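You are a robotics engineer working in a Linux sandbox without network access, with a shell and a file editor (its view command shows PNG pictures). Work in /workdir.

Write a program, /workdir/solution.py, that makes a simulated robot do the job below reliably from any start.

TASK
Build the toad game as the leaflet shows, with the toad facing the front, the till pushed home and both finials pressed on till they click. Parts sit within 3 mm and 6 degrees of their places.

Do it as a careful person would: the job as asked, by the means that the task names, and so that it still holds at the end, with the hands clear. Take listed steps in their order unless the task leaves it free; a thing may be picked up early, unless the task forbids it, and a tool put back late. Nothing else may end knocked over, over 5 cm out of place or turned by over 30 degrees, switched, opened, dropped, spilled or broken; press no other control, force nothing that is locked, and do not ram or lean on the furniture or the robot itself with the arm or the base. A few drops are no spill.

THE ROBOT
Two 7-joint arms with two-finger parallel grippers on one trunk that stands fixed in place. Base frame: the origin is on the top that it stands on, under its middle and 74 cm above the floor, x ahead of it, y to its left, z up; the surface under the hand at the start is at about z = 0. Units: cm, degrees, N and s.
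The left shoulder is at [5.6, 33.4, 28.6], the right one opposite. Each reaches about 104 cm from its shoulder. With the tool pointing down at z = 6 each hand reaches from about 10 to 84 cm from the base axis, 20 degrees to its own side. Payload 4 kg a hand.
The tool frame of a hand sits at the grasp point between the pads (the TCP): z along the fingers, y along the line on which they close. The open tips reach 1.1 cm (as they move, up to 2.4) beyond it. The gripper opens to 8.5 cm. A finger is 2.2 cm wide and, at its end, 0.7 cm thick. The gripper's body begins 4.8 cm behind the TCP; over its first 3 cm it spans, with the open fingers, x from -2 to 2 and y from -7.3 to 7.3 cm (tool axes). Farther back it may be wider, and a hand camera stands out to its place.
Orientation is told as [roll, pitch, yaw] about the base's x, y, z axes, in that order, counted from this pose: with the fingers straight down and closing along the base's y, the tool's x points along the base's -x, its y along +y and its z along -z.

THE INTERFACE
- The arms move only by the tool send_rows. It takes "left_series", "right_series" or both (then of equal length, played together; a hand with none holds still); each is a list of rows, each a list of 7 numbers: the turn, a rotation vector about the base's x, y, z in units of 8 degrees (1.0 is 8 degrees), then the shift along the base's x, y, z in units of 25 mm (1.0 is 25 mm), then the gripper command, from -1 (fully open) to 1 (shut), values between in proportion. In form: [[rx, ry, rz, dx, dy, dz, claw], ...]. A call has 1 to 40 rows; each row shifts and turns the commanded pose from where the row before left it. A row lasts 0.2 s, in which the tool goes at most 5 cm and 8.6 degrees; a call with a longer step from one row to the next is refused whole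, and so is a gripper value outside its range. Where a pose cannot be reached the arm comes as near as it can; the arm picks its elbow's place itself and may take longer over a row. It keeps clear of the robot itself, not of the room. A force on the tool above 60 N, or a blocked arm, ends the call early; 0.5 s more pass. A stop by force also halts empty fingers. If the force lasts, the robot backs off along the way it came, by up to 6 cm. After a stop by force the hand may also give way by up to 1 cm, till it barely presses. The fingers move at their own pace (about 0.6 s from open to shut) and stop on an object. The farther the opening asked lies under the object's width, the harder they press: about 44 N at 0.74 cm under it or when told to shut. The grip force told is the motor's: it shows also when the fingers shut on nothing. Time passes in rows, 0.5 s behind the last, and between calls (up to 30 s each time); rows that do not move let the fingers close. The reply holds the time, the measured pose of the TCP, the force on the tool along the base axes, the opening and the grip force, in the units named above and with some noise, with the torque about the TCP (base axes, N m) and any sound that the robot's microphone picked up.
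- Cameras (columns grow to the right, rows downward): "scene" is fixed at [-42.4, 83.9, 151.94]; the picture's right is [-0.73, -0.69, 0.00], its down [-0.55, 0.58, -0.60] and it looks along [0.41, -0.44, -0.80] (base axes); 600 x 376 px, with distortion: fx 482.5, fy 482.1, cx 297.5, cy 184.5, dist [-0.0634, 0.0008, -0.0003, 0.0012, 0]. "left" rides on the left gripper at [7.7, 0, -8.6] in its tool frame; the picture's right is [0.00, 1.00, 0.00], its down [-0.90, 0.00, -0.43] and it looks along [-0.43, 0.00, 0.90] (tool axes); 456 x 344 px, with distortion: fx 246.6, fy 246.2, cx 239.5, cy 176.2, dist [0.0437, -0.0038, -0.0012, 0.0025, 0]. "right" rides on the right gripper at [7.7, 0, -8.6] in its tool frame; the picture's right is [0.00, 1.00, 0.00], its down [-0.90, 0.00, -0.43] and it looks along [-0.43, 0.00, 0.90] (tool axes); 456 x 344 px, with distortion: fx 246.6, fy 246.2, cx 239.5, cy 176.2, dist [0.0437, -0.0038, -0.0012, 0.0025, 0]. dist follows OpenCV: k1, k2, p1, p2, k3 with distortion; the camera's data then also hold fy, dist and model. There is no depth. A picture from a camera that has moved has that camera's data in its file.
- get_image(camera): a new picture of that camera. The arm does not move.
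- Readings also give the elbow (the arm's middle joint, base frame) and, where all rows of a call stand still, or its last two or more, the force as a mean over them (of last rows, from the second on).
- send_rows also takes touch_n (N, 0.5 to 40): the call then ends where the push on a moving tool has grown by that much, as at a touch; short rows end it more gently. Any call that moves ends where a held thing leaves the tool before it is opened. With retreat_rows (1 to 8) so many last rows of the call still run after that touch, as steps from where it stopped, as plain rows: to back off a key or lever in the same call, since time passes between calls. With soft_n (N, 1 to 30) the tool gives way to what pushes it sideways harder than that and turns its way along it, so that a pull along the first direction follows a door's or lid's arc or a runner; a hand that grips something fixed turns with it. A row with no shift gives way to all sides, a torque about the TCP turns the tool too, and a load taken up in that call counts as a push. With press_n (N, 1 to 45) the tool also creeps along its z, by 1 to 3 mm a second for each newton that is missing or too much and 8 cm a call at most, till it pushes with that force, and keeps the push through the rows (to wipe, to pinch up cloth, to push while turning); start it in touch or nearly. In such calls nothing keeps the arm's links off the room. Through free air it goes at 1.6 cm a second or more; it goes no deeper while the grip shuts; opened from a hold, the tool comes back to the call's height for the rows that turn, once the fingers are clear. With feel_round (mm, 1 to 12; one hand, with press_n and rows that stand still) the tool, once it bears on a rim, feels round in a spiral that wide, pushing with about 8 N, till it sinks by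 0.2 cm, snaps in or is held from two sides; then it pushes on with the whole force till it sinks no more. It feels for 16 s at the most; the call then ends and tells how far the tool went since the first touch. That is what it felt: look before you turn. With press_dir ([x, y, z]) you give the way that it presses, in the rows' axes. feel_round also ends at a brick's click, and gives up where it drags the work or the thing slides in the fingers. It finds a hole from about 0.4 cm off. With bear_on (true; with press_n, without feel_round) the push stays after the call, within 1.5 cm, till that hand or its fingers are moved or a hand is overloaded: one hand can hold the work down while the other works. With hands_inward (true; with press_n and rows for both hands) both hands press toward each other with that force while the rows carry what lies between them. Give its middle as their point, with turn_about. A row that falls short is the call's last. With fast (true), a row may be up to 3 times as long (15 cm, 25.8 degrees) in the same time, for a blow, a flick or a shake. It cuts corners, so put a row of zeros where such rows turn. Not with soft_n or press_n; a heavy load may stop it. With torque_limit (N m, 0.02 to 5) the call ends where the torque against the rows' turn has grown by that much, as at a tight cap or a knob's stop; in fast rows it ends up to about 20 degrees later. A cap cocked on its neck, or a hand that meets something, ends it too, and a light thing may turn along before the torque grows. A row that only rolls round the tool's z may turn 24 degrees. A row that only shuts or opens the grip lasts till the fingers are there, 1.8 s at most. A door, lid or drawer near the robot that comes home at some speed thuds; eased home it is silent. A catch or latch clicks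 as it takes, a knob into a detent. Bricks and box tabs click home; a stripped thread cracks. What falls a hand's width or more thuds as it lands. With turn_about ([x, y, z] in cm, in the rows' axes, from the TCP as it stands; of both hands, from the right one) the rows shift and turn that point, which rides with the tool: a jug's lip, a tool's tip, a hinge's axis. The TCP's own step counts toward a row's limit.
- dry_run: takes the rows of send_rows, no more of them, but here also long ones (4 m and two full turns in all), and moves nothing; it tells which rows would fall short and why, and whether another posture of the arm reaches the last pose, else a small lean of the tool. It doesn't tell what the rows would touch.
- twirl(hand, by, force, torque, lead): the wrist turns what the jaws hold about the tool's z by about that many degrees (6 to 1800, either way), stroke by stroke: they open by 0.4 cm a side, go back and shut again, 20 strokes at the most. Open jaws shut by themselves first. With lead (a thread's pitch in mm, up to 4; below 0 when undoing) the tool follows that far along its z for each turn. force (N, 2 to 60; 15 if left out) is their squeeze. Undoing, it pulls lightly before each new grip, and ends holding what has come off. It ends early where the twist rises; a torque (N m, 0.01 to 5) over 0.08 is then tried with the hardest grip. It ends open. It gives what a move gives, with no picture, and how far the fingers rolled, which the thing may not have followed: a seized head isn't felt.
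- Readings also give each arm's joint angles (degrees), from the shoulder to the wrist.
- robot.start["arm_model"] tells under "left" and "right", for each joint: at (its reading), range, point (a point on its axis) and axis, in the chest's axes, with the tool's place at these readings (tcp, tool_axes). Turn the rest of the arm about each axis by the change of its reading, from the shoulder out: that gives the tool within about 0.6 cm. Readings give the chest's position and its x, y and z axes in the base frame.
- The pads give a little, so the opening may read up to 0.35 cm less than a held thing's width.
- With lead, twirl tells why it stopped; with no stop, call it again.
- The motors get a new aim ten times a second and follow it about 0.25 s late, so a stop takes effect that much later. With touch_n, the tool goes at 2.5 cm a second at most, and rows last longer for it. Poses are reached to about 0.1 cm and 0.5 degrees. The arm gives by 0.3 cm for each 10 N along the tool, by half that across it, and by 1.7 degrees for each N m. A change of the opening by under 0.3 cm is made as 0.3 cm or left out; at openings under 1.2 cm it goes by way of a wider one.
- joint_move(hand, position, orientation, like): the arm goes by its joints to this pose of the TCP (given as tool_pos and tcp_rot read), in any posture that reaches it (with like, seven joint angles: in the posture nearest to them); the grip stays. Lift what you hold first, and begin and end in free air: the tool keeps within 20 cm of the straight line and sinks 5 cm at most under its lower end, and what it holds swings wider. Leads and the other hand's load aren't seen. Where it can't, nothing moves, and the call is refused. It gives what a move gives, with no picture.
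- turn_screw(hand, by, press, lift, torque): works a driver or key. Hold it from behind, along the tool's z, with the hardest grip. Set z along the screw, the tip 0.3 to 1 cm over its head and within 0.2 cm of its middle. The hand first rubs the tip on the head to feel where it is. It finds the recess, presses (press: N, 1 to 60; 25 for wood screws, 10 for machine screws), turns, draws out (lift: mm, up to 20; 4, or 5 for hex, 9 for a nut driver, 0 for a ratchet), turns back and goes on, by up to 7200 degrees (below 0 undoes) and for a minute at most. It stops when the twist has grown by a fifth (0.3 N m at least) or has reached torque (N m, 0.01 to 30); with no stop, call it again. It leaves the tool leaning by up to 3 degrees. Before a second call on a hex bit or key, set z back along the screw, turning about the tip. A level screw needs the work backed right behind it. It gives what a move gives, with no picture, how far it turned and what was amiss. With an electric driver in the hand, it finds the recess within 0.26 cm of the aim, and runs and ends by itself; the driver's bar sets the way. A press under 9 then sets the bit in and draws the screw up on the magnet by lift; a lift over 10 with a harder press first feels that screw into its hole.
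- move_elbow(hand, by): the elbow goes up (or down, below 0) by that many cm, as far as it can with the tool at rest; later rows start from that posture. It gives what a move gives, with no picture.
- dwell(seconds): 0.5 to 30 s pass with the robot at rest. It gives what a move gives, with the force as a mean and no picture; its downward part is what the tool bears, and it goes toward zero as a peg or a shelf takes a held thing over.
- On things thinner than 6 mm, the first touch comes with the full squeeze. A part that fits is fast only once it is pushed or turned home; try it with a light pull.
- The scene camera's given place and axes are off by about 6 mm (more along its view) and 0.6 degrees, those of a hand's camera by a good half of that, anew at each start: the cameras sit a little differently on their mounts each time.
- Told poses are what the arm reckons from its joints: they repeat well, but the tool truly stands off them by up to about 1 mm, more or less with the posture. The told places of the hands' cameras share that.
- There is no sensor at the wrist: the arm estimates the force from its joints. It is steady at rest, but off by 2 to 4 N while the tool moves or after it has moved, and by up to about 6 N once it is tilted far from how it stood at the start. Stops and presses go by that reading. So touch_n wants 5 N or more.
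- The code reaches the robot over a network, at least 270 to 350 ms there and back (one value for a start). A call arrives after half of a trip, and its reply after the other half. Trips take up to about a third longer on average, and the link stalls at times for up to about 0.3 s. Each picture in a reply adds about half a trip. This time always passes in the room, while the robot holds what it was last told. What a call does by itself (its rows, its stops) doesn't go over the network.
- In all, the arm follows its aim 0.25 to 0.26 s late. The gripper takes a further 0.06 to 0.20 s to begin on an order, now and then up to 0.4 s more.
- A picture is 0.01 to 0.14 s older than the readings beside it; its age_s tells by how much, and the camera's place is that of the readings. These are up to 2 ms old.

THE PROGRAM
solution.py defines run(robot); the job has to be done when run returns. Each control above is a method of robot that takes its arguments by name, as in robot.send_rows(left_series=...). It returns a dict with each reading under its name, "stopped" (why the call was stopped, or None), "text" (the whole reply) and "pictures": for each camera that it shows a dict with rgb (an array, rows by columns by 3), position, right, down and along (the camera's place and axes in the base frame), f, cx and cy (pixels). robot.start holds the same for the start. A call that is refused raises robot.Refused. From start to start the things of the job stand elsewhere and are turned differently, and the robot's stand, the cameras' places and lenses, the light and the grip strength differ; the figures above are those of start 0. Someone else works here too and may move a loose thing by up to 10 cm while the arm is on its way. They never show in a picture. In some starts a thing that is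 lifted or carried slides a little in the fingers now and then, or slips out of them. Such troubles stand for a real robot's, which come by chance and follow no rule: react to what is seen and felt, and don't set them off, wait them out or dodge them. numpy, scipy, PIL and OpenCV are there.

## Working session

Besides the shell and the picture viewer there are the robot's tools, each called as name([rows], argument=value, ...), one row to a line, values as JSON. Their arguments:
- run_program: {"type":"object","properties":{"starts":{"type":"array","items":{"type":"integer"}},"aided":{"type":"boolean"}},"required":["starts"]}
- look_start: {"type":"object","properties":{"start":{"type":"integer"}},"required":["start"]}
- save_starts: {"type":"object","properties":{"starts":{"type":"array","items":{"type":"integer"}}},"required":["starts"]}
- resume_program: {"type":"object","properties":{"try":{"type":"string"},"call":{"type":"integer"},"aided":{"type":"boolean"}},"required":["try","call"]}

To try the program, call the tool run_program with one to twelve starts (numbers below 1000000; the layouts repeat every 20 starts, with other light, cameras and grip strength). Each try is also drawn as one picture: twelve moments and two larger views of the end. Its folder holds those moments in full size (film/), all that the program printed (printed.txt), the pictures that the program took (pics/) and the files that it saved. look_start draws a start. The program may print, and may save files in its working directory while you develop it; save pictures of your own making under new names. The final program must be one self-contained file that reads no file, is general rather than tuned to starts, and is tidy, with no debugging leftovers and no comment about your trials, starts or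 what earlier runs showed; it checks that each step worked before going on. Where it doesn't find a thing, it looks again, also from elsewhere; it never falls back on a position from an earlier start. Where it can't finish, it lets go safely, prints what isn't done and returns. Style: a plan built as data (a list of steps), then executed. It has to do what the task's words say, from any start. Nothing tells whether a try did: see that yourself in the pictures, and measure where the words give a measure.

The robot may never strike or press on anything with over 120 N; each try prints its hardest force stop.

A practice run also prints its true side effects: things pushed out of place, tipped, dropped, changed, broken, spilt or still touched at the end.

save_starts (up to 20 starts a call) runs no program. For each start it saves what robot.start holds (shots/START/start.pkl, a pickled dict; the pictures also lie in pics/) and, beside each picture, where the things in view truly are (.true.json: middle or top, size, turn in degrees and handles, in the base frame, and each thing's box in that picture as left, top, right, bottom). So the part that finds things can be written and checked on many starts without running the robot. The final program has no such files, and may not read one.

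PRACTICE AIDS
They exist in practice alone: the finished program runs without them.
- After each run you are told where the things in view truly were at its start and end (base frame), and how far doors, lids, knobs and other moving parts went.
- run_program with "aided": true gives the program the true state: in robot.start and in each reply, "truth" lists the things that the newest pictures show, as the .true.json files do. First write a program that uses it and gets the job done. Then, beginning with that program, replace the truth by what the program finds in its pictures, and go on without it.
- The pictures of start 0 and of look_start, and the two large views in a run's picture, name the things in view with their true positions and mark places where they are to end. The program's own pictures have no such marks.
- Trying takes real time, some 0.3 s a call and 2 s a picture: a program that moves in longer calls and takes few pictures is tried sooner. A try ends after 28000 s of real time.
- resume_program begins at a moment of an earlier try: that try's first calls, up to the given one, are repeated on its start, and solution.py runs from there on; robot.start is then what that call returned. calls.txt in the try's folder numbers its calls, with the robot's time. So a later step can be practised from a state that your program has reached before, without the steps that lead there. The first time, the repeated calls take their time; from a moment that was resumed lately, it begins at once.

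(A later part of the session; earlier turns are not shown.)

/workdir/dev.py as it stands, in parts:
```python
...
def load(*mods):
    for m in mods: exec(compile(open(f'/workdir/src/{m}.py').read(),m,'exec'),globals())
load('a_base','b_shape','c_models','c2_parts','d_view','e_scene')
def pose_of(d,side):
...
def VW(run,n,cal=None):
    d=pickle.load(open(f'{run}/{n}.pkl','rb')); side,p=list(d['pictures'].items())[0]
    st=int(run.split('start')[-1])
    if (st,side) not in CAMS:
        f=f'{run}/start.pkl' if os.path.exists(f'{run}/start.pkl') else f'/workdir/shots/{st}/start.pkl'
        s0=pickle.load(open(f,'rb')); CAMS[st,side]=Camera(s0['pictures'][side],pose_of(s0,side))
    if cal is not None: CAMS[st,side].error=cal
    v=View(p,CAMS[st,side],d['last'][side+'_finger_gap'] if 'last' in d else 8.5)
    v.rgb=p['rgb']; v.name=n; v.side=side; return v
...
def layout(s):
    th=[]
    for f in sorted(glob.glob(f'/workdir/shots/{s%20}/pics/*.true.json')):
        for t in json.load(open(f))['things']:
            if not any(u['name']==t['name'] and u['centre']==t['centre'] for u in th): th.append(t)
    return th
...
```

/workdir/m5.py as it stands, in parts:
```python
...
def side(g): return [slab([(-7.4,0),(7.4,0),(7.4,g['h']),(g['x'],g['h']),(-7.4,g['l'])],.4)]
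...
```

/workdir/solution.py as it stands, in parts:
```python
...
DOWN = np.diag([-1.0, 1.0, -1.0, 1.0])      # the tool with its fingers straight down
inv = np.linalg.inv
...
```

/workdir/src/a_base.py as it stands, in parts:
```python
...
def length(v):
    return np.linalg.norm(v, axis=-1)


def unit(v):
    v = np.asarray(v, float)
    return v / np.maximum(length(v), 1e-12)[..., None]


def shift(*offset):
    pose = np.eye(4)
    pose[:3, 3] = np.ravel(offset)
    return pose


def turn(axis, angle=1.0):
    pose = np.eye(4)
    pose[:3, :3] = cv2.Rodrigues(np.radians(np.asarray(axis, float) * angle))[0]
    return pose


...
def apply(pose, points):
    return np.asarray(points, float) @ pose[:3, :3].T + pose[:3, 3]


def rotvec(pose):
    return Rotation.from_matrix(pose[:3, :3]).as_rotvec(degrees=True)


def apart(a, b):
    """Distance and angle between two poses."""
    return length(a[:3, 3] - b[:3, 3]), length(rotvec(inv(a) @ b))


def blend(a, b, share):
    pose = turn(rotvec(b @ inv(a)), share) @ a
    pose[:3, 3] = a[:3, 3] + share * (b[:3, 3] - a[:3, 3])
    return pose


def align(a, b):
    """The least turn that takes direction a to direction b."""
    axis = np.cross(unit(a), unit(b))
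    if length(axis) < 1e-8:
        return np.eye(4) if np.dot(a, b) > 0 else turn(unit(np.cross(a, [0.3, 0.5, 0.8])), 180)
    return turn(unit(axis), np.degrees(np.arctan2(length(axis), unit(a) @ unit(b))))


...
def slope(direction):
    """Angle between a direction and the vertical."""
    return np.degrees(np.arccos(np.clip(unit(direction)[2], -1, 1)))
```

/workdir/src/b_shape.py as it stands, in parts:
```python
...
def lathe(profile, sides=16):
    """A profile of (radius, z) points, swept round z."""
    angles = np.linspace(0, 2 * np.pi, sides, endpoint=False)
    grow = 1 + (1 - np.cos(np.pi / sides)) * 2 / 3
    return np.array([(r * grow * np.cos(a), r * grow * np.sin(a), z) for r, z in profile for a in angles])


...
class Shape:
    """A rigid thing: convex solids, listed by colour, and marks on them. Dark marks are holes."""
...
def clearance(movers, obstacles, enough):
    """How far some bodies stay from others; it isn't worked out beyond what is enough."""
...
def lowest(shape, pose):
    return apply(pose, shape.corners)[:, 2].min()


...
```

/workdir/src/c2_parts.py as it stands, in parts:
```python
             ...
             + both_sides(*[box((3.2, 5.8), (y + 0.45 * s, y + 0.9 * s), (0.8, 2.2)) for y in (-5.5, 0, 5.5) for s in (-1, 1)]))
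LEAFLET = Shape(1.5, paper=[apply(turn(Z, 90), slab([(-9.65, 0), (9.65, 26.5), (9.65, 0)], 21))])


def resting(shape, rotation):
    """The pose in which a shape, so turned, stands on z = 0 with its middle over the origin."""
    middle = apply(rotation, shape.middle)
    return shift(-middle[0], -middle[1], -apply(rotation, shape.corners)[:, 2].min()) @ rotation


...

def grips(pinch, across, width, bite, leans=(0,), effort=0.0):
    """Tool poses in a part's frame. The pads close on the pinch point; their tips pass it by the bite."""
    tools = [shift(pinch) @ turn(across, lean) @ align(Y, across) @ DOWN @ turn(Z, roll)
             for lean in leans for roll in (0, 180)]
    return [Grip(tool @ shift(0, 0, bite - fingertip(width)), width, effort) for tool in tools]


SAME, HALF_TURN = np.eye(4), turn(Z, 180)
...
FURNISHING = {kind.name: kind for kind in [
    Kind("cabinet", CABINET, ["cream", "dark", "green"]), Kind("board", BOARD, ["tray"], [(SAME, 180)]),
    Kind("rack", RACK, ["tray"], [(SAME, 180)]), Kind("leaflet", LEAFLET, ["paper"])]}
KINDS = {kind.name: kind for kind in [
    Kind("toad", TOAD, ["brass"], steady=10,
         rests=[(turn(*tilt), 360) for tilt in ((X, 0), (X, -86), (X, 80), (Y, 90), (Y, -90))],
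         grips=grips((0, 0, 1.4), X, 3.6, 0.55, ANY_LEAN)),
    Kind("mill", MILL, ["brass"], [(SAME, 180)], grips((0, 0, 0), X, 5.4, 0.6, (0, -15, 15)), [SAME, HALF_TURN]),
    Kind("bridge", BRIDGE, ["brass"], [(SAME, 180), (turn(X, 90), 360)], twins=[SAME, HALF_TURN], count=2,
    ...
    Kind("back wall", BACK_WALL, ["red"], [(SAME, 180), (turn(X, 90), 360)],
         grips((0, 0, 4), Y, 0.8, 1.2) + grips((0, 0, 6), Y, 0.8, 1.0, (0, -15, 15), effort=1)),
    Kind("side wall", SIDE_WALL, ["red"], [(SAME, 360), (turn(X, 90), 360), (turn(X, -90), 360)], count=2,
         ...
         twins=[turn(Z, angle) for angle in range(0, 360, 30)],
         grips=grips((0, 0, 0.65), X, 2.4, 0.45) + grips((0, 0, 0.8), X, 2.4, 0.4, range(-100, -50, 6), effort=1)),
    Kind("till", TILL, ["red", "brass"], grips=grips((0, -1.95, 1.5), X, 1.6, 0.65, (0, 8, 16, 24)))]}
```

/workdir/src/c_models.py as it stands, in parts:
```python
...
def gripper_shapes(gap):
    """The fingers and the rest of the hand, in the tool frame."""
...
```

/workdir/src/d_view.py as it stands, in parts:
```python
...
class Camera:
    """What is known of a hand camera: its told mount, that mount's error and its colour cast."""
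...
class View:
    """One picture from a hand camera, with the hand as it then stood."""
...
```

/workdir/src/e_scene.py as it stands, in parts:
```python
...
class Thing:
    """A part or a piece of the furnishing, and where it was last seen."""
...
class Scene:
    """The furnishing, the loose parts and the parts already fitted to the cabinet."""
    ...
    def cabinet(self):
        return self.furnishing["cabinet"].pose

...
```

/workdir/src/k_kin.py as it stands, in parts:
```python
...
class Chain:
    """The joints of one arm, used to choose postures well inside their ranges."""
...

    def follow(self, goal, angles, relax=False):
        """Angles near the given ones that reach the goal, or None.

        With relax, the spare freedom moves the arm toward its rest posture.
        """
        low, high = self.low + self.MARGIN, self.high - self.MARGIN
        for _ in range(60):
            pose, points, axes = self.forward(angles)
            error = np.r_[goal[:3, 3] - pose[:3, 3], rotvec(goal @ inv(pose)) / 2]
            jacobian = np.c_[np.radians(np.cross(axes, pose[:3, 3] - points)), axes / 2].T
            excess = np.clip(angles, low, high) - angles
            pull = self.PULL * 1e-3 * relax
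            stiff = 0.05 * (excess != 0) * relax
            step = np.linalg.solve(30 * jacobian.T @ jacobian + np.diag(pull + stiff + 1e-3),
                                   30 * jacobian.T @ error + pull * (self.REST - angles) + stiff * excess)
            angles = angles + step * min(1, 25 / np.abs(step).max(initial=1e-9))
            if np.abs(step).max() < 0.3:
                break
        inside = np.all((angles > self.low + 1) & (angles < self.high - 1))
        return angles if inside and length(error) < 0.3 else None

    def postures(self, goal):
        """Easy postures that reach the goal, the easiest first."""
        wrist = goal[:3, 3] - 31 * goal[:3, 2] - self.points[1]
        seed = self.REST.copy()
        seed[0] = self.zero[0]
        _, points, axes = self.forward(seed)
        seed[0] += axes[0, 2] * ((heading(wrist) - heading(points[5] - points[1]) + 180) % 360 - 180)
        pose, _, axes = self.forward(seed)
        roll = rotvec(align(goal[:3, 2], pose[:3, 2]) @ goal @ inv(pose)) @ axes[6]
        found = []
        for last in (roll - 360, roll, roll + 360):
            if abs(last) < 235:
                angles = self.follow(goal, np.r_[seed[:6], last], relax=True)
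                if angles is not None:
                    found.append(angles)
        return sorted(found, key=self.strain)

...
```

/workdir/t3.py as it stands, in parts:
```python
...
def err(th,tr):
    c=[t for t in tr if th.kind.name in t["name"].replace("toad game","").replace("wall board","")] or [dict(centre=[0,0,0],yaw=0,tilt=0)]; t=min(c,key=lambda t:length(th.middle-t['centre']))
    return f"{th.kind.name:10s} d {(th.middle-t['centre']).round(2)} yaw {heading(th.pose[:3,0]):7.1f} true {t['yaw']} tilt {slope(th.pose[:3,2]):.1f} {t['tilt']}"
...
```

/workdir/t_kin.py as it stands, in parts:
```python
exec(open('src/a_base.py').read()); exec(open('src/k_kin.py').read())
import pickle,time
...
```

View /workdir/tmp/a.png

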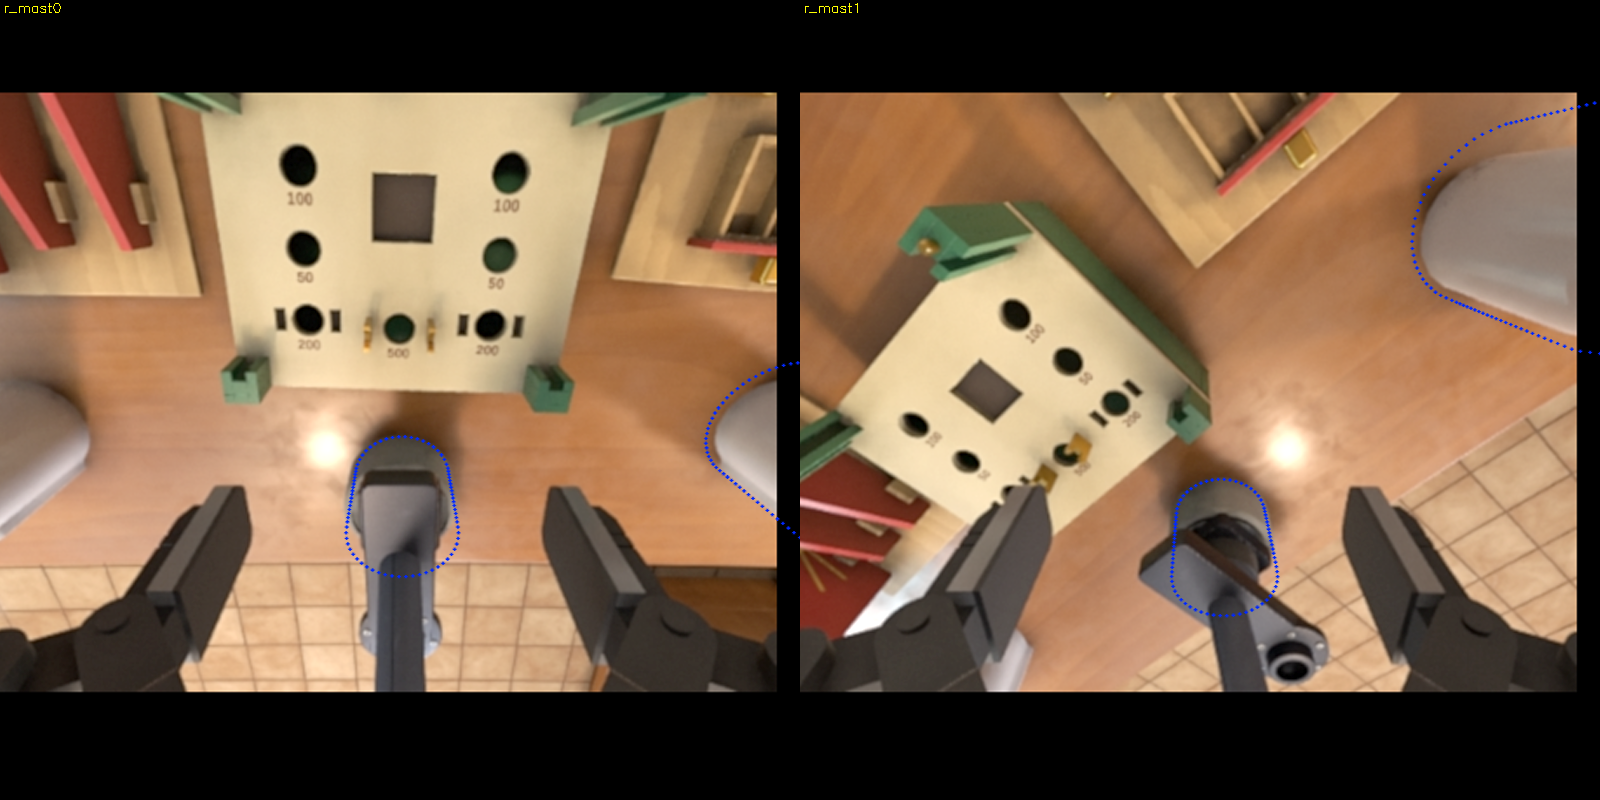

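```bash
cd /workdir; python - <<'E'
import pickle,numpy as np
from dev import *
s=pickle.load(open('/workdir/shots/0/start.pkl','rb'))
for k in ('right',): print(s['arm_model'][k])
print([len(x.skin) for x in gripper_shapes(3.0)],[(k,len(v.shape.skin),len(v.shape.planes)) for k,v in KINDS.items()])
print(s.keys()); print(s['pictures']['right']['position'],s['pictures']['right']['right'])
E
cat runs/005_start0/printed.txt | cut -c1-260 | head -70
```

```text
{'at': [-8.83, 20.04, -46.1, 90.33, 14.87, 75.94, 141.0], 'range': [[-175.0, 175.0], [-126.0, 126.0], [-175.0, 175.0], [2.0, 145.0], [-175.0, 175.0], [-117.0, 117.0], [-175.0, 175.0]], 'point': [[6.0, -33.0, -12.83], [5.92, -33.53, 0.0], [12.94, -35.27, 19.77], [19.71, -35.87, 39.69], [35.03, -22.6, 34.78], [42.99, -16.1, 32.21], [43.0, -16.12, 15.46]], 'axis': [[0.0, 0.0, 1.0], [0.1534, 0.9882, 0.0], [-0.3386, 0.0526, -0.9395], [-0.5625, 0.7891, 0.2469], [-0.7524, -0.6123, 0.243], [-0.6317, 0.7752, -0.0022], [-0.0014, 0.0018, 1.0]], 'slides': [False, False, False, False, False, False, False], 'tcp': [43.02, -16.15, 1.26], 'tool_axes': [[-1.0, -0.0029, -0.0014], [-0.0029, 1.0, -0.0018], [0.0014, -0.0018, -1.0]]}
[546, 1843] [('toad', 2795, 710), ('mill', 967, 24), ('bridge', 1027, 48), ('back wall', 2208, 13), ('side wall', 1248, 7), ('finial', 825, 222), ('till', 4023, 66)]
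dict_keys(['stopped', 'text', 'clock', 'left_tool_pos', 'left_tcp_rot', 'left_ft_force', 'left_wrist_torque', 'left_finger_gap', 'left_gripper_force', 'left_joint angles', 'left_elbow', 'right_tool_pos', 'right_tcp_rot', 'right_ft_force', 'right_wrist_torque', 'right_finger_gap', 'right_gripper_force', 'right_joint angles', 'right_elbow', 'chest position', 'chest axes', 'pictures', 'arm_model'])
[ 35.25 -16.16  38.46] [-4.0e-04  1.0e+00 -4.2e-03]
3 travel want [-54, 5, -29, 103, 3, 72, 115] [35.03, 48.08, 29.95] F [1.0, -1.1, 0.7] gap 8.53 0.1 q [-91, 18, -80, 103, 18, 75, 96]  []
5 roll [43.06, -16.1, 29.9] F [0.4, -0.8, -1.9] gap 8.53 0.2 q [24, 14, 0, 91, 0, 74, 95]  []
7 roll back [43.03, -16.13, 29.87] F [1.9, -1.4, 0.3] gap 8.53 0.1 q [16, 15, -11, 91, 3, 74, 153]  []
14 travel want [18, 16, -30, 97, 8, 69, -100] [35.75, -7.42, 26.89] F [2.6, -1.8, 0.7] gap 8.53 0.2 q [55, 14, 18, 98, -5, 69, -86]  []
21 toad at [35.73, -7.47, 3.83] F [1.3, 0.4, 0.3] gap 5.21 0.0 q [50, 36, 13, 117, -16, 29, -76]  []
23 grip [35.72, -7.46, 3.87] F [1.6, 0.7, 0.7] gap 3.59 43.6 q [50, 36, 13, 117, -16, 29, -76]  ['left_mean force: [0.7, -0.84, 0.58]', 'right_mean force: [1.28, 0.54, 0.62]']
26 lift [35.76, -7.5, 27.04] F [0.8, -0.2, -3.2] gap 3.59 44.3 q [56, 14, 20, 98, -5, 69, -86]  []
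33 travel want [34, 29, -29, 66, 13, 88, 120] [38.08, 5.01, 33.92] F [1.3, -0.9, -2.5] gap 3.59 43.6 q [36, 28, -24, 66, 11, 88, 122]  []
40 travel want [-43, 18, -31, 118, -63, 83, -48] [37.9, 13.47, 39.21] F [1.9, 1.6, 0.4] gap 8.53 0.0 q [-57, 22, -51, 118, -59, 75, -52]  []
41 travel want [34, 29, -29, 66, 13, 88, 120] [38.07, 5.02, 33.95] F [1.4, -0.9, -2.4] gap 3.59 43.5 q [36, 28, -24, 66, 11, 88, 122]  ['left_mean force: [1.87, 1.57, 0.4]', 'right_mean force: [1.38, -0.96, -2.38]']
45 travel want [29, 30, -38, 66, 18, 89, 161] [38.08, 5.01, 34.0] F [0.9, -0.3, -2.1] gap 3.59 43.7 q [31, 30, -34, 66, 16, 89, 163]  []
50 travel want [34, 29, -29, 66, 13, 88, 75] [38.11, 5.03, 33.97] F [1.0, -0.2, -1.6] gap 3.59 43.7 q [41, 27, -16, 66, 7, 88, 80]  []
59 travel want [34, 29, -29, 66, 13, 88, -150] [38.03, 5.0, 33.98] F [1.3, 0.7, -2.2] gap 3.59 44.0 q [68, 27, 32, 68, -14, 89, -128]  []
68 travel want [-55, 4, -29, 100, 2, 76, 115] [35.08, 48.05, 32.22] F [0.1, 0.5, 1.5] gap 8.53 0.0 q [-92, 16, -80, 99, 16, 78, 99]  []
73 travel want [45, 31, -29, 75, 15, 77, 11] [29.99, 11.39, 26.86] F [2.3, 0.1, -2.0] gap 3.59 44.3 q [57, 29, -8, 76, 4, 76, 20]  []
76 hover [29.95, 11.41, 10.99] F [1.2, 0.0, -0.9] gap 3.59 43.9 q [58, 38, -6, 90, 5, 52, 19]  ['left_mean force: [0.48, 0.6, 1.79]', 'right_mean force: [0.95, -0.03, -1.3]']
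79 down (want z 9.62) [29.91, 11.39, 9.69] F [0.2, 0.6, -1.1] gap 3.59 44.0 q [58, 40, -6, 91, 5, 50, 18] stopped in row 8 (right hand): the force on the tool changed by as much as was asked; the commanded pose now lies on the row's line, as far along as the t
80 dwell [29.92, 11.4, 9.71] F [0.3, 0.7, -1.4] gap 3.59 43.8 q [58, 40, -6, 91, 5, 50, 19]  ['left_mean force: [0.5, 0.59, 1.79]', 'right_mean force: [0.27, 0.71, -1.35]']
84 done [29.88, 11.36, 27.08] F [0.3, 0.5, -0.1] gap 4.83 0.0 q [57, 29, -8, 76, 4, 76, 20]  []
[{'name': 'toad game cabinet', 'centre': [30.1, 14.0, 7.9], 'size': [22.0, 18.0, 15.8], 'yaw': 175.0, 'tilt': 0, 'foot_top_z': [0.0, 15.8]}, {'name': 'brass toad', 'centre': [30.0, 11.6, 9.1], 'size': [3.6, 4.3, 5.4], 'yaw': 175.0, 'tilt': 0, 'foot_top_z': [6.
88 travel want [17, 24, -29, 86, 12, 73, 133] [42.4, -6.13, 27.06] F [-0.6, -0.7, -1.0] gap 4.83 0.0 q [18, 24, -27, 86, 11, 72, 135]  []
96 mill at [42.38, -6.09, 3.22] F [0.9, 0.2, 1.4] gap 7.03 0.1 q [24, 43, -19, 104, 21, 36, 126]  []
97 grip [42.39, -6.09, 3.27] F [0.7, 0.3, 1.3] gap 5.4 43.7 q [24, 43, -19, 104, 21, 36, 126]  ['left_mean force: [0.55, 0.64, 1.79]', 'right_mean force: [0.7, 0.22, 1.4]']
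100 lift [42.39, -6.17, 27.04] F [0.2, 0.4, -1.4] gap 5.4 43.7 q [18, 24, -27, 86, 11, 73, 134]  []
102 travel want [34, 29, -29, 66, 13, 88, 120] [38.02, 4.94, 33.99] F [-0.3, -0.4, -0.8] gap 5.4 43.6 q [34, 28, -28, 66, 13, 88, 121]  []
109 travel want [-43, 18, -31, 118, -63, 83, -48] [37.99, 13.45, 39.27] F [1.2, 1.8, -1.5] gap 8.53 0.1 q [-57, 22, -51, 117, -59, 75, -53]  []
110 travel want [34, 29, -29, 66, 13, 88, 120] [37.99, 4.94, 34.0] F [-0.3, 0.2, -0.6] gap 5.4 43.7 q [34, 28, -28, 66, 13, 88, 121]  ['left_mean force: [1.24, 1.76, -1.39]', 'right_mean force: [-0.32, 0.22, -0.6]']
120 travel want [-55, 4, -29, 100, 2, 76, 115] [35.08, 48.09, 32.22] F [-0.2, -0.4, 1.3] gap 8.53 0.0 q [-92, 15, -79, 99, 15, 78, 100]  []
123 travel want [52, 41, -28, 58, 18, 85, 9] [30.39, 18.58, 27.07] F [0.8, -0.3, 0.5] gap 5.4 44.1 q [62, 38, -6, 59, 4, 83, 18]  []
125 hover [30.45, 18.47, 12.47] F [0.0, 0.4, -0.4] gap 5.4 43.7 q [61, 45, -6, 74, 5, 61, 17]  ['left_mean force: [-0.21, -0.34, 1.25]', 'right_mean force: [0.05, 0.72, -0.5]']
129 down (want z 10.19) [30.47, 18.56, 10.34] F [0.0, 0.4, 1.9] gap 5.4 44.3 q [61, 46, -6, 76, 5, 58, 17] stopped in row 11 (right hand): the force on the tool changed by as much as was asked; the commanded pose now lies on the row's line, as far along as the
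130 dwell [30.47, 18.56, 10.34] F [-0.1, 0.3, 1.5] gap 5.4 43.7 q [61, 46, -6, 76, 5, 58, 17]  ['left_mean force: [-0.24, -0.31, 1.17]', 'right_mean force: [-0.1, 0.38, 1.6]']
134 done [30.42, 18.56, 27.02] F [0.7, 0.3, -0.1] gap 6.64 0.0 q [61, 38, -8, 59, 4, 83, 18]  []
[{'name': 'toad game cabinet', 'centre': [30.1, 14.0, 7.9], 'size': [22.0, 18.0, 15.8], 'yaw': 175.0, 'tilt': 0, 'foot_top_z': [0.0, 15.8]}, {'name': 'brass mill', 'centre': [30.5, 18.5, 8.8], 'size': [5.4, 2.9, 2.9], 'yaw': 175.0, 'tilt': 45, 'foot_top_z': [6
138 travel want [8, 12, -30, 102, 7, 68, 140] [36.53, -13.31, 27.0] F [-0.5, 0.2, 0.6] gap 6.64 0.1 q [-1, 14, -41, 102, 10, 68, 137]  []
145 bridge at [36.53, -13.24, 5.22] F [0.6, 0.3, 0.4] gap 3.04 0.1 q [13, 36, -27, 121, 31, 31, 117]  []
147 grip [36.53, -13.26, 5.25] F [0.7, 0.2, 0.3] gap 1.41 43.9 q [13, 35, -27, 121, 31, 31, 117]  ['left_mean force: [-0.27, -0.21, 1.2]', 'right_mean force: [0.61, 0.21, 0.53]']
150 lift [36.57, -13.26, 27.08] F [1.3, 0.6, -1.1] gap 1.41 43.5 q [-2, 14, -42, 101, 10, 68, 136]  []
156 travel want [56, 38, -29, 64, 17, 82, -87] [24.27, 18.68, 27.05] F [1.1, -2.2, -0.1] gap 1.41 43.5 q [67, 35, -6, 65, 3, 81, -78]  []
158 hover [24.34, 18.68, 12.48] F [1.0, -0.3, -0.6] gap 1.41 43.9 q [67, 42, -5, 80, 4, 59, -78]  ['left_mean force: [-0.3, -0.35, 1.23]', 'right_mean force: [1.08, 0.17, -0.68]']
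161 down (want z 10.95) [24.29, 18.67, 11.46] F [1.0, -0.8, 2.4] gap 1.41 44.2 q [68, 43, -5, 80, 4, 57, -78] stopped in row 7 (right hand): the force on the tool changed by as much as was asked; the commanded pose now lies on the row's line, as far along as t
162 dwell [24.3, 18.68, 11.46] F [1.1, -0.7, 2.0] gap 1.41 44.0 q [68, 43, -5, 80, 4, 57, -78]  ['left_mean force: [-0.29, -0.35, 1.26]', 'right_mean force: [1.07, -0.69, 2.1]']
166 done [24.37, 18.61, 27.07] F [1.3, -1.0, -0.6] gap 2.6 0.0 q [68, 35, -5, 65, 3, 80, -77]  []
[{'name': 'toad game cabinet', 'centre': [30.1, 14.0, 7.9], 'size': [22.0, 18.0, 15.8], 'yaw': 175.0, 'tilt': 0, 'foot_top_z': [0.0, 15.8]}, {'name': 'brass bridge', 'centre': [24.2, 18.7, 8.9], 'size': [4.2, 1.4, 3.8], 'yaw': 175.0, 'tilt': 0, 'foot_top_z': [
171 travel want [-51, 3, -29, 111, 2, 66, 21] [34.15, 44.61, 27.23] F [0.7, 1.2, 1.6] gap 8.53 0.1 q [-75, 6, -56, 110, 5, 67, 16]  []
179 back at [34.12, 44.56, 8.75] F [0.2, 0.6, 1.6] gap 2.44 0.0 q [-53, 28, -40, 129, 34, 33, -13]  []
181 grip [34.13, 44.56, 8.75] F [0.2, 0.4, 2.6] gap 0.8 44.2 q [-53, 28, -40, 129, 34, 33, -13]  ['left_mean force: [0.23, 0.45, 1.72]', 'right_mean force: [1.31, -0.92, -0.29]']
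184 lift [34.13, 44.51, 27.28] F [0.2, 0.4, -0.9] gap 0.8 43.6 q [-76, 6, -58, 110, 6, 67, 16]  []
189 travel want [20, 18, -29, 81, 9, 83, 131] [38.07, 4.98, 34.09] F [0.4, 1.9, 0.3] gap 0.8 44.0 q [-3, 37, -83, 80, 37, 94, 104]  []
191 travel want [-38, 16, -31, 119, -66, 80, -49] [26.6, 13.78, 28.82] F [-0.4, 12.9, -4.6] gap 2.6 0.0 q [60, 22, -4, 84, -4, 65, -82]  ['right hand out of reach, approached as far as the arm can: row 4 (row 4: the arm would meet the other arm; short by 0.8 c
refused it found no way there; nothing moved
192 travel want [20, 18, -29, 81, 9, 83, 131] [37.95, 4.63, 34.4] F [1.6, -11.4, 5.8] gap 0.8 43.5 q [0, 37, -81, 78, 37, 96, 103]  ['left_mean force: [1.61, -11.36, 5.84]', 'right_mean force: [-0.47, 12.69, -4.54]']
refused it found no way there; nothing moved
196 travel want [-55, 4, -29, 100, 2, 76, 115] [26.54, 13.69, 28.79] F [-0.1, 13.4, -4.8] gap 2.6 0.0 q [60, 22, -4, 83, -4, 65, -82]  ['right hand out of reach, approached as far as the arm can: row 1 (row 1: the arm would meet the other arm; short by 3.8 cm 
refused it found no way there; nothing moved
197 travel want [23, 11, -30, 103, 6, 67, 130] [37.93, 4.6, 34.42] F [1.7, -11.9, 6.3] gap 0.8 43.8 q [0, 37, -81, 78, 37, 96, 103]  ['left hand out of reach, approached as far as the arm can: row 1 (row 1: the arm would meet the other arm; short by 3.8 cm and
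refused it found no way there; nothing moved
199 hover [37.93, 4.6, 34.42] F [1.7, -12.0, 6.1] gap 0.8 43.9 q [0, 37, -81, 78, 37, 96, 103]  ['left hand out of reach, approached as far as the arm can: row 1 (row 1: the arm would meet the other arm; short by 2.7 cm and 1.0 degrees)']
201 down (want z 14.75) [37.89, 4.53, 34.02] F [0.3, 0.0, 0.4] gap 0.8 43.5 q [0, 38, -82, 78, 37, 96, 102] stopped in row 5 (left hand): the force on the tool changed by as much as was asked (hand on the other arm); the commanded pose now lies on the row's li
202 dwell [37.89, 4.51, 33.99] F [0.3, 0.0, 0.4] gap 0.8 44.0 q [0, 38, -82, 78, 37, 96, 102]  ['left_mean force: [0.31, 0.07, 0.42]', 'right_mean force: [0.82, -0.38, 0.11]']
206 done [37.85, 4.38, 27.87] F [0.6, -0.4, 22.7] gap 1.99 0.1 q [1, 42, -79, 85, 39, 90, 99]  []
[{'name': 'toad game cabinet', 'centre': [30.1, 14.0, 7.9], 'size': [22.0, 18.0, 15.8], 'yaw': 175.0, 'tilt': 0, 'foot_top_z': [0.0, 15.8]}, {'name': 'back wall', 'centre': [15.0, -1.3, 0.8], 'size': [18.8, 0.8, 8.3], 'yaw': -52.0, 'tilt': 92, 'foot_top_z': [0
212 travel want [-42, 1, -29, 113, 0, 66, 12] [34.01, 39.05, 26.92] F [-0.2, -0.4, 0.7] gap 1.99 0.0 q [-54, 1, -42, 113, 1, 66, 12]  []
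219 side at [34.0, 39.03, 5.67] F [-0.5, 0.0, 2.3] gap 2.39 0.0 q [-33, 29, -27, 134, 34, 23, -23]  []
221 grip [33.97, 39.03, 5.66] F [-0.4, 0.1, 2.2] gap 0.8 44.1 q [-33, 29, -27, 134, 34, 23, -23]  ['left_mean force: [-0.36, 0.07, 2.21]', 'right_mean force: [1.1, 0.09, 1.28]']
224 lift [33.97, 38.94, 26.99] F [0.1, 1.8, -1.4] gap 0.8 43.4 q [-57, 1, -45, 113, 1, 66, 12]  []
228 travel want [20, 18, -29, 81, 9, 83, 131] [36.99, 17.03, 31.23] F [7.8, 14.3, -6.3] gap 0.8 43.3 q [-29, 18, -72, 97, 16, 77, 73]  ['left hand out of reach, approached as far as the arm can: row 16 (row 16: the arm would meet the other arm; short by 1.1 cm
refused it found no way there; nothing moved
232 travel want [-35, 16, -31, 119, -69, 77, -49] [37.85, -8.64, 39.09] F [-1.0, 2.2, 2.5] gap 2.6 0.1 q [6, 13, 19, 122, -74, 90, -43]  []
235 travel want [20, 18, -29, 81, 9, 83, 131] [37.63, 4.43, 34.32] F [0.4, 1.3, 0.6] gap 0.8 43.9 q [-2, 34, -79, 80, 34, 92, 107]  []
```

```bash
cd /workdir; python - <<'E'
p='src/c2_parts.py'; s=open(p).read()
s=s.replace('''def grips(pinch, across, width, bite, leans=(0,), effort=0.0):''','''def grips(pinch, across, width, bite, leans=(0,), rolls=(0, 180), effort=0.0):''')
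s=s.replace('''             for lean in leans for roll in (0, 180)]''','''             for lean in leans for roll in rolls]''')
s=s.replace('''grips((0, 0, 4), Y, 0.8, 1.2) + grips((0, 0, 6), Y, 0.8, 1.0, (0, -15, 15), effort=1)),''','''grips((-2.2, 0, 4), Y, 0.8, 1.2, rolls=[0]) + grips((2.2, 0, 4), Y, 0.8, 1.2, rolls=[180])
         + grips((0, 0, 6), Y, 0.8, 1.0, (0, -15, 15), effort=2)),''')
s=s.replace('''grips=grips((0, 0, 0.65), X, 2.4, 0.45) + grips((0, 0, 0.8), X, 2.4, 0.4, range(-100, -50, 6), effort=1)),''','''grips=grips((0, 0, 0.65), X, 2.4, 0.45) + grips((0, 0, 0.8), X, 2.4, 0.4, (-58, -65), effort=1)
         + grips((0, 0, 0.8), X, 2.4, 0.4, (-73, -100), effort=3)),''')
s=s.replace('''

def resting(''','''STAND = Shape(1.5, black=[lathe([(4.5, 0), (4.5, 8)]), box((-9, 5), (-2.6, 2.6), (6, 9)), rod((0, 0, 8), (-5, 0, 60), 2.5),
                          *[lathe([(5.6, 0), (5.6, 35)]) + (6, y, 0) for y in (-33, 33)]])


def resting(''').replace('(9.65, 0)], 21))])\nSTAND','(9.65, 0)], 21))])\nSTAND')
s=s.replace('(9.65, 0)], 21))])STAND','(9.65, 0)], 21))])\nSTAND')
s+='''
# seat: the part's place in the cabinet's frame. way_in: how it gets there from where it first meets the cabinet.
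Step = namedtuple("Step", "name kind seat way_in")
PLAN = [Step(name, KINDS[kind], seat, np.array(way_in, float)) for name, kind, seat, way_in in [
    ("toad", "toad", shift(0, 2.6, 6.4), (0, 0, -0.6)),
    ("mill", "mill", shift(0, -4.6, 8.8), (0, 0, -1.05)),
    ("left bridge", "bridge", shift(-6, -4.2, 6.4), (0, 0, -0.6)),
    ("right bridge", "bridge", shift(6, -4.2, 6.4), (0, 0, -0.6)),
    ("back wall", "back wall", shift(0, 7.9, DECK), (0, 0, -8)),
    ("left side wall", "side wall", shift(-9.9, 0, DECK) @ turn(Z, 90), (0, 0, -8)),
    ("right side wall", "side wall", shift(9.9, 0, DECK) @ turn(Z, 90), (0, 0, -8)),
    ("left finial", "finial", shift(-9.9, 7.9, POST_TOP), (0, 0, -0.8)),
    ("right finial", "finial", shift(9.9, 7.9, POST_TOP), (0, 0, -0.8)),
    ("till", "till", shift(0, -9, 1.7), (0, 6, 0))]]
'''
open(p,'w').write(s)

p='src/k_kin.py'; s=open(p).read()
s=s.replace('''    def follow(self, goal, angles, relax=False):
        """Angles near the given ones that reach the goal, or None.

        With relax, the spare freedom moves the arm toward its rest posture.
        """''','''    def follow(self, goal, angles, relax=False):
        """Angles near the given ones that come close to the goal, and whether they are a valid answer.

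        With relax, the spare freedom moves the arm toward its rest posture.
        """''')
s=s.replace('''        return angles if inside and length(error) < 0.3 else None''','''        return angles, inside and length(error) < 0.3''')
s=s.replace('''        found = []
        for last in (roll - 360, roll, roll + 360):
            if abs(last) < 235:
                angles = self.follow(goal, np.r_[seed[:6], last], relax=True)
                if angles is not None:
                    found.append(angles)
        return sorted(found, key=self.strain)''','''        answers = [self.follow(goal, np.r_[seed[:6], last], relax=True)
                   for last in (roll - 360, roll, roll + 360) if abs(last) < 235]
        return sorted((angles for angles, valid in answers if valid), key=self.strain)''')
open(p,'w').write(s)
E
grep -n "STAND" -B1 -A2 src/c2_parts.py | head; cat > src/l_arm.py <<'E'
# ---------------------------------------------------------------------------
# One arm
# ---------------------------------------------------------------------------

OPEN, SHUT = 8.5, 0.0


class Setback(Exception):
    """Something didn't go as planned."""


def raised(pose, height):
    """The pose, lifted to at least this height."""
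    return shift(0, 0, max(0, height - pose[2, 3])) @ pose


def between(start, goal, pace):
    """Poses that lead from one pose to another in steps of a row."""
    distance, angle = apart(start, goal)
    count = int(np.ceil(max(distance / pace, angle / 7.5, 1)))
    return [blend(start, goal, share) for share in np.arange(1, count + 1) / count]


class Arm:
    """Moves a hand and keeps its latest readings. A part in the hand is `part`, held by `grip`."""

    def __init__(self, robot, side):
        self.robot, self.side = robot, side
        self.outward = 1 if side == "left" else -1
        self.opening, self.part, self.grip = OPEN, None, None
        self.read(robot.start)
        chest = shift(robot.start["chest position"])
        chest[:3, :3] = np.array(robot.start["chest axes"]).T
        self.chain = Chain(robot.start["arm_model"][side], chest)
        self.camera = Camera(robot.start["pictures"][side], self.tool)

    def read(self, reply):
        self.tool = shift(reply[f"{self.side}_tool_pos"])
        self.tool[:3, :3] = Rotation.from_euler("xyz", reply[f"{self.side}_tcp_rot"], degrees=True).as_matrix()
        self.tool = self.tool @ DOWN
        self.angles = np.array(reply[f"{self.side}_joint angles"])
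        self.gap, self.force = reply[f"{self.side}_finger_gap"], np.array(reply[f"{self.side}_ft_force"])
        self.stopped, self.text = reply["stopped"], reply["text"]
        if self.part:
            self.part.pose = self.tool @ inv(self.grip.tool)
            if self.gap < min(0.5 * self.grip.width, self.grip.width - 0.45):
                name, self.part.lost, self.part = self.part.kind.name, True, None
                raise Setback(f"the {name} slipped out of the fingers")

    def look(self):
        view = View(self.robot.get_image(camera=self.side)["pictures"][self.side], self.camera, self.gap)
        if self.part:
            self.part.pose = view.tool @ inv(self.grip.tool)
        return view

    def at(self, pose):
        distance, angle = apart(self.tool, pose)
        return distance < 0.5 and angle < 1

    def play(self, poses, **options):
        """Sends the hand through poses that lie a row apart. False if it was stopped or fell short."""
        for first in range(0, len(poses), 40):
            chunk = poses[first:first + 40]
            rows = [[*(rotvec(b @ inv(a)) / 8).tolist(), *((b - a)[:3, 3] / 2.5).tolist(), 1 - 2 * self.opening / OPEN]
                    for a, b in zip([self.tool] + chunk, chunk)]
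            self.read(self.robot.send_rows(**{f"{self.side}_series": rows}, **options))
            if self.stopped or not self.at(chunk[-1]):
                return False
        return True

    def glide(self, goal, pace=3.5, **options):
        return self.play(between(self.tool, goal, pace), **options)

    def go(self, goal, pace=3.5, **options):
        if not self.glide(goal, pace, **options):
            raise Setback(f"the {self.side} hand didn't get where it was sent")

    def close_in(self, goal):
        """Goes to a pose nearby and takes out what is left of the error."""
        self.go(goal, 1.5)
        for _ in range(2):
            distance, angle = apart(self.tool, goal)
            if distance > 0.035 or angle > 0.25:
                self.go(goal)

    def set_fingers(self, opening):
        self.opening = min(opening, OPEN)
        self.play([self.tool])

    def swing(self, goal):
        """Poses that lead straight to the goal, rolling the way that ends in an easy posture; and that posture."""
        postures = self.chain.postures(goal)
        if not postures:
            raise Setback(f"a place is out of the {self.side} arm's reach")
        posture = min(postures, key=lambda angles: self.chain.strain(angles) + abs(angles[6] - self.angles[6]) / 300)
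        unrolled = align(self.tool[:3, 2], goal[:3, 2]) @ self.tool
        unrolled[:3, 3] = goal[:3, 3]
        wanted = posture[6] - self.chain.follow(unrolled, self.angles)[0][6]
        roll = rotvec(inv(unrolled) @ goal)[2]
        roll += 360 * np.round((wanted * self.chain.axes[6] @ self.chain.tool[:3, 2] - roll) / 360)
        distance, angle = apart(self.tool, unrolled)
        shares = np.linspace(0, 1, 2 + int(max(distance / (3.5 if self.part else 4.3), np.hypot(angle, roll) / 7.4)))
        return [blend(self.tool, unrolled, share) @ turn(Z, roll * share) for share in shares], posture

    def cramped(self, posture):
        return self.chain.strain(self.angles) > self.chain.strain(posture) + 1.2

    def rearrange(self, goal, posture):
        """Goes by the joints, to take up an easy posture."""
        orientation = Rotation.from_matrix((goal @ DOWN)[:3, :3]).as_euler("xyz", degrees=True)
        self.read(self.robot.joint_move(hand=self.side, position=goal[:3, 3].tolist(),
                                        orientation=orientation.tolist(), like=posture.tolist()))


E
cat > src/m_plan.py <<'E'
# ---------------------------------------------------------------------------
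# Choosing grips and ways
# ---------------------------------------------------------------------------

# A way to take or leave a part: its pose, the fingers' opening there, and whether that is its seat.
Hold = namedtuple("Hold", "cost pose opening seated", defaults=[False])
Carry = namedtuple("Carry", "cost arm part grip source")
LIFTS = (0.4, 1.5, 3, 6, 10)
STEEPEST = 56


def cheapest(options):
    return min(filter(None, options), key=lambda option: option.cost, default=None)


def room(tools, gap, obstacles, enough=0.6):
    """How far the hand stays from the table and the obstacles at these poses; its body needs more."""
    least = enough
    for shape, margin in zip(gripper_shapes(round(gap, 1)), (0, 0.35)):
        bodies = [Body(shape, tool) for tool in tools]
        least = min(least, clearance(bodies, obstacles, enough + margin) - margin,
                    min(lowest(*body) for body in bodies) - margin)
    return least


class Planner:
    """Finds how a part gets to its seat: straight, or set down and taken anew on the way."""

    def __init__(self, scene, arms):
        self.scene, self.arms = scene, arms

    def obstacles(self, *without):
        return self.scene.bodies(*without) + [Body(STAND, SAME)]

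    def strain(self, arm, tool):
        postures = arm.chain.postures(tool)
        return arm.chain.strain(postures[0]) + max(0, -arm.outward * tool[1, 3]) / 25 if postures else np.inf

    def hold(self, arm, part, pose, grip):
        """How the hand takes or leaves a part at this pose, from above; None if it can't."""
        tool, others = pose @ grip.tool, self.obstacles(part)
        lean = slope(-tool[:3, 2])
        if lean > STEEPEST or abs(tool[2, 1]) > 0.3 or room([tool], grip.width, others) < 0.06:
            return None
        way = [shift(0, 0, lift) @ tool for lift in LIFTS]
        for play in 0.8, 0.5, 0.3, 0.15:
            opening = min(grip.width + 2 * play, OPEN)
            free = room(way, opening, others + [Body(part.shape, pose)])
            if free > min(0.5 * play, 0.25) and room([tool], opening, others) > 0.04:
                cost = self.strain(arm, tool) + (lean / 40) ** 2 + 0.3 / free
                return Hold(cost, pose, opening) if cost < 12 else None
        return None

    def seating(self, arm, part, grip, step, cabinet):
        """The best way to bring a part, so held, into its seat."""
        holds = []
        for twin in part.kind.twins:
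            hold = self.hold(arm, part, cabinet @ step.seat @ twin, grip)
            if hold and step.way_in[2] == 0:
                outside = cabinet @ shift(-step.way_in - 0.6 * unit(step.way_in)) @ step.seat @ twin
                before = self.hold(arm, part, outside, grip)
                sweep = [Body(part.shape, blend(outside, hold.pose, share)) for share in (0, 0.5)]
                free = clearance(sweep, self.obstacles(part, self.scene.furnishing["cabinet"]), 1)
                hold = before and free > 0.15 and hold._replace(cost=max(hold.cost, before.cost) + 0.3 / free)
            holds.append(hold and hold._replace(seated=True))
        return cheapest(holds)

    def spots(self, part):
        """Free places on the table, the roomy and near ones first."""
        places = np.array(list(itertools.product(range(20, 51, 5), range(-48, 49, 6), [0.0])))
        free = np.min([shape.distance(apply(inv(pose), places + (0, 0, 0.4))) for shape, pose in self.obstacles(part)], 0)
        free -= part.shape.radius
        merit = np.minimum(free, 7) - 0.12 * length(places - part.middle) - 0.1 * np.abs(places[:, 0] - 38)
        return [places[index] for index in np.argsort(-merit) if free[index] > 1][:6]

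    def staging(self, arm, part, grip, step, carries):
        """Where to set down a part, so held, to get it to its seat in so many more carries."""
        for rotation, _ in part.kind.rests:
            rest = resting(part.shape, rotation)
            back = -(rest @ grip.tool)[:3, 2]
            rock = np.clip(slope(back) - 42, 0, part.kind.steady if slope(rest[:3, 2]) < 1 else 0)
            if slope(back) - rock > STEEPEST:
                continue
            rocked = resting(part.shape, turn(unit(np.cross(back, Z)), rock) @ rotation)
            for spot in self.spots(part):
                places = [shift(spot) @ turn(Z, angle) for angle in range(0, 360, 30)]
                holds = [(self.hold(arm, part, shift(0, 0, 0.1) @ place @ rocked, grip), place) for place in places]
                for hold, place in sorted((pair for pair in holds if pair[0]), key=lambda pair: pair[0].cost)[:3]:
                    if not carries or self.carry(part, place @ rest, step, carries):
                        return hold
        return None

    def onward(self, arm, part, grip, step, carries):
        if carries == 1:
            return self.seating(arm, part, grip, step, self.scene.cabinet)
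        return self.staging(arm, part, grip, step, carries - 1)

    def takings(self, part, pose):
        """The ways to take a part that lies at this pose, the best first."""
        options = []
        for arm, grip in itertools.product(self.arms, part.kind.grips):
            if arm.outward * pose[1, 3] > -12:
                hold = cheapest(self.hold(arm, part, pose @ twin, grip) for twin in part.kind.twins)
                options += [Carry(hold.cost + grip.effort, arm, part, grip, hold)] if hold else []
        return sorted(options, key=lambda option: option.cost)

    def carry(self, part, pose, step, carries):
        """The first of so many carries that take a part from this pose to its seat, or None."""
        options = []
        for option in self.takings(part, pose):
            if options and (carries > 1 or option.cost > cheapest(options).cost):
                break
            target = self.onward(option.arm, part, option.grip, step, carries)
            options += [option._replace(cost=option.cost + target.cost)] if target else []
        return cheapest(options)

    def first_carry(self, step):
        """The next carry toward a step, by whichever loose part gets there most easily."""
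        parts = [part for part in self.scene.loose if part.kind is step.kind]
        for carries in 1, 2, 3:
            if best := cheapest(self.carry(part, part.pose, step, carries) for part in parts):
                return best, carries
        return None, 0


E
sed -i "s/load('a_base','b_shape','c_models','c2_parts','d_view','e_scene')/load('a_base','b_shape','c_models','c2_parts','d_view','e_scene','k_kin','l_arm','m_plan')/" dev.py
cat >> dev.py <<'E'
class Fake:
    def __init__(s,st): s.start=pickle.load(open(f'/workdir/shots/{st}/start.pkl','rb'))
def true_scene(s):
    sc=Scene()
    for t in layout(s):
        n=t['name']; R=turn(Z,t['yaw']+(90 if 'rack' in n else 0))
        k=[k for k in [*FURNISHING.values(),*KINDS.values()] if k.name in n.replace('toad game','').replace('wall board','')][0]
        if 'finial' in n and t['tilt']>30: R=turn(Z,t['yaw']+90)@turn(X,t['tilt'])
        T=shift(t['centre'])@R@shift(-k.shape.middle)
        if 'finial' in n and t['tilt']>30: T=shift(0,0,(0.8 if t['centre'][2]>1.6 else 0)-lowest(k.shape,T))@T
        if k.name in FURNISHING: sc.furnishing[k.name]=Thing(k,T)
        else: sc.loose.append(Thing(k,T))
    return sc
E
cat > t5.py <<'E'
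from dev import *
for s in eval(sys.argv[1]):
    sc=true_scene(s); r=Fake(s); arms=[Arm(r,'left'),Arm(r,'right')]; P=Planner(sc,arms); out=[]; t0=time.time()
    for step in PLAN:
        for k in range(4):
            c,n=P.first_carry(step)
            if not c: out.append(f'{step.name}:NONE({sum(p.kind is step.kind for p in sc.loose)})'); break
            h=P.onward(c.arm,c.part,c.grip,step,n); lean=lambda h:slope(-(h.pose@c.grip.tool)[:3,2])
            out.append(f"{step.name.split()[-1][:3]}:{c.arm.side[0]}{c.cost:.1f}"+(f'/{lean(c.source):.0f}>{lean(h):.0f}' if lean(c.source)+lean(h)>1 else '')+(f' o{c.source.opening-c.grip.width:.1f}' if c.source.opening-c.grip.width<1.5 else '')+(f' p{h.opening-c.grip.width:.1f}' if h.opening-c.grip.width<1.5 else '')+('' if h.seated else f' @{h.pose[:2,3].round()}'))
            if h.seated: sc.loose.remove(c.part); sc.fitted.append(Thing(step.kind,step.seat)); break
            up=slope(h.pose[:3,2])<30
            c.part.pose=shift(*h.pose[:2,3],0) if up and step.kind.name=='finial' else h.pose
    print(s,f'{time.time()-t0:.0f}s',' | '.join(out),flush=True)
E
(python t5.py "range(10)" > tmp/o1.txt 2>&1 &  python t5.py "range(10,20)" > tmp/o2.txt 2>&1; wait); cat tmp/o1.txt tmp/o2.txt
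```

```text
49-LEAFLET = Shape(1.5, paper=[apply(turn(Z, 90), slab([(-9.65, 0), (9.65, 26.5), (9.65, 0)], 21))])
50:STAND = Shape(1.5, black=[lathe([(4.5, 0), (4.5, 8)]), box((-9, 5), (-2.6, 2.6), (6, 9)), rod((0, 0, 8), (-5, 0, 60), 2.5),
51-                          *[lathe([(5.6, 0), (5.6, 35)]) + (6, y, 0) for y in (-33, 33)]])
52-
0 9s toa:l2.0 | mil:l1.3 | bri:r1.8 | bri:r1.8 | wal:l1.5 | wal:l1.2 | wal:l1.2 | fin:r1.7 o1.0 | fin:r1.3 | til:l6.8/8>8 o0.6 p0.3
1 12s toa:l1.5 | mil:r1.3 | bri:r1.3 | bri:r1.3 | wal:l1.5 | wal:l1.2 | wal:l1.2 | fin:r2.1 o1.0 | fin:r1.8 | til:r3.4 @[ 31. -43.] | til:r5.3/8>8 o0.6 p0.3
2 11s toa:l1.3 | mil:l1.9/15>15 o1.0 | bri:r1.9 | bri:r1.8 | wal:l1.5 | wal:l1.8 | wal:l2.5/15>15 | fin:r1.4 | fin:r4.2/36>45 @[ 35. -36.] | fin:r1.4 | til:r3.5 o0.6 p0.6 @[ 32. -36.] | til:r6.8/8>8 o0.6 p0.3
3 14s toa:l1.5 | mil:r1.2 | bri:r1.3 | bri:r1.2 | wal:l1.5 | wal:l1.2 | wal:l1.2 | fin:r1.8 | fin:r5.4/36>45 @[ 35. -36.] | fin:r1.7 | til:r5.3/8>8 o0.6 p0.3
4 8s toa:r1.1 | mil:r1.4 | bri:r1.4 | bri:r1.4 | wal:l1.7 | wal:l1.2 | wal:l1.2 | fin:r1.4 o1.0 | fin:r1.0 | till:NONE(1)
5 6s toa:r1.2 | mil:l1.5 | bri:r1.5 | bri:r1.4 | wal:l1.6 | wal:l1.9 | wal:l2.1 | fin:r1.6 o1.0 | fin:r1.0 | till:NONE(1)
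6 6s toa:r1.3 | mil:r1.6 | bri:r3.6 o0.6 | bri:r1.6 | wal:l1.5 | wal:l1.2 | wal:l1.2 | fin:r1.4 o1.0 | fin:r1.1 | till:NONE(1)
7 7s toa:r1.1 | mil:r1.9 o1.0 | bri:r1.5 | bri:r1.5/15>15 | wal:l1.6 | wal:l1.2 | wal:l1.2 | fin:r1.1 | fin:r4.7/36>45 o1.0 @[ 40. -42.] | fin:r1.0 | till:NONE(1)
8 5s toa:r1.3 | mil:r1.3 | bri:r1.6 | bri:r1.1 | wal:l1.5 | wal:l1.2 | wal:l1.3 | fin:r2.2 o1.0 | fin:r1.0 | till:NONE(1)
9 19s toa:r1.2 | mil:r1.0 | bri:r1.0 | bri:r1.1 | wal:l1.7 | wal:l1.4 | wal:l2.0 | fin:r4.1/29>45 @[ 35. -42.] | fin:r1.4 | fin:r4.4/1>1 o1.0 @[ 34. -41.] | fin:r4.1/36>45 @[ 35. -42.] | fin:r1.4 | till:NONE(1)
10 8s toa:r1.1 | mil:r1.2 | bri:r1.2 | bri:r1.2 | wal:l1.9 | wal:l1.3 | wal:l1.2 | fin:r1.3 o1.0 | fin:r1.0 | till:NONE(1)
11 6s toa:r1.0 | mil:r1.0 | bri:r1.0 | bri:r1.3 | wal:l1.7 | wal:l1.6 | wal:l1.2 | fin:r1.5 o1.0 | fin:r1.4 | till:NONE(1)
12 30s toa:r1.1 | mill:NONE(1) | bri:r1.3 | bri:r1.3/15>15 | wal:l1.7 | wal:l1.2 | wal:l1.8 | fin:r4.6/36>45 @[ 35. -48.] | fin:r1.4 | fin:r6.4/28>53 @[ 35. -49.] | fin:r1.1 | till:NONE(1)
13 5s toa:r1.3 | mil:r1.1 | bri:r1.0 | bri:r1.2 | wal:l1.5 | wal:l1.2 | wal:l1.2 | fin:r1.7 o1.0 | fin:r1.7 | till:NONE(1)
14 6s toa:r1.1 | mil:r1.2 | bri:r1.2 | bri:r1.1 | wal:l2.0 | wal:l1.2 | wal:l1.6 | fin:r1.0 | fin:r1.0 | till:NONE(1)
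15 6s toa:r1.3 | mil:r1.0 | bri:r1.1 | bri:r1.0 | wal:l1.5 | wal:l1.2 | wal:l1.2 | fin:r1.7 | right finial:NONE(1) | til:r9.0/24>24 o0.3 p0.3 @[ 31. -49.] | til:r5.8/8>8 o0.6 p0.3
16 5s toa:r1.5 | mil:r1.3 | bri:r1.3 | bri:r1.3 | wal:l1.8 | wal:l1.2 | wal:l1.2 | fin:r1.4 o1.0 | fin:r1.0 | till:NONE(1)
17 5s toa:r1.1 | mil:r1.0 | bri:r1.2 | bri:r1.0 | wal:l1.6 | wal:l1.2 | wal:l1.7 | fin:r1.8 o1.0 | fin:r1.0 | till:NONE(1)
18 5s toa:l1.4 | mil:l1.3 | bri:r1.9 | bri:r1.4 | wal:l1.5 | wal:l1.2 | wal:l1.2 | fin:r2.5 o0.6 | fin:r1.2 | til:r6.1/8>8 o0.6 p0.3
19 9s toa:r1.1 | mil:r1.6 o1.0 | bri:r1.6 o0.6 | bri:r1.0 | wal:l1.8 | wal:l1.2 | wal:l1.8 | fin:r4.1/36>45 @[ 40. -49.] | fin:r1.0 | fin:r4.5/36>45 @[ 40. -12.] | fin:r1.0 | till:NONE(1)
```

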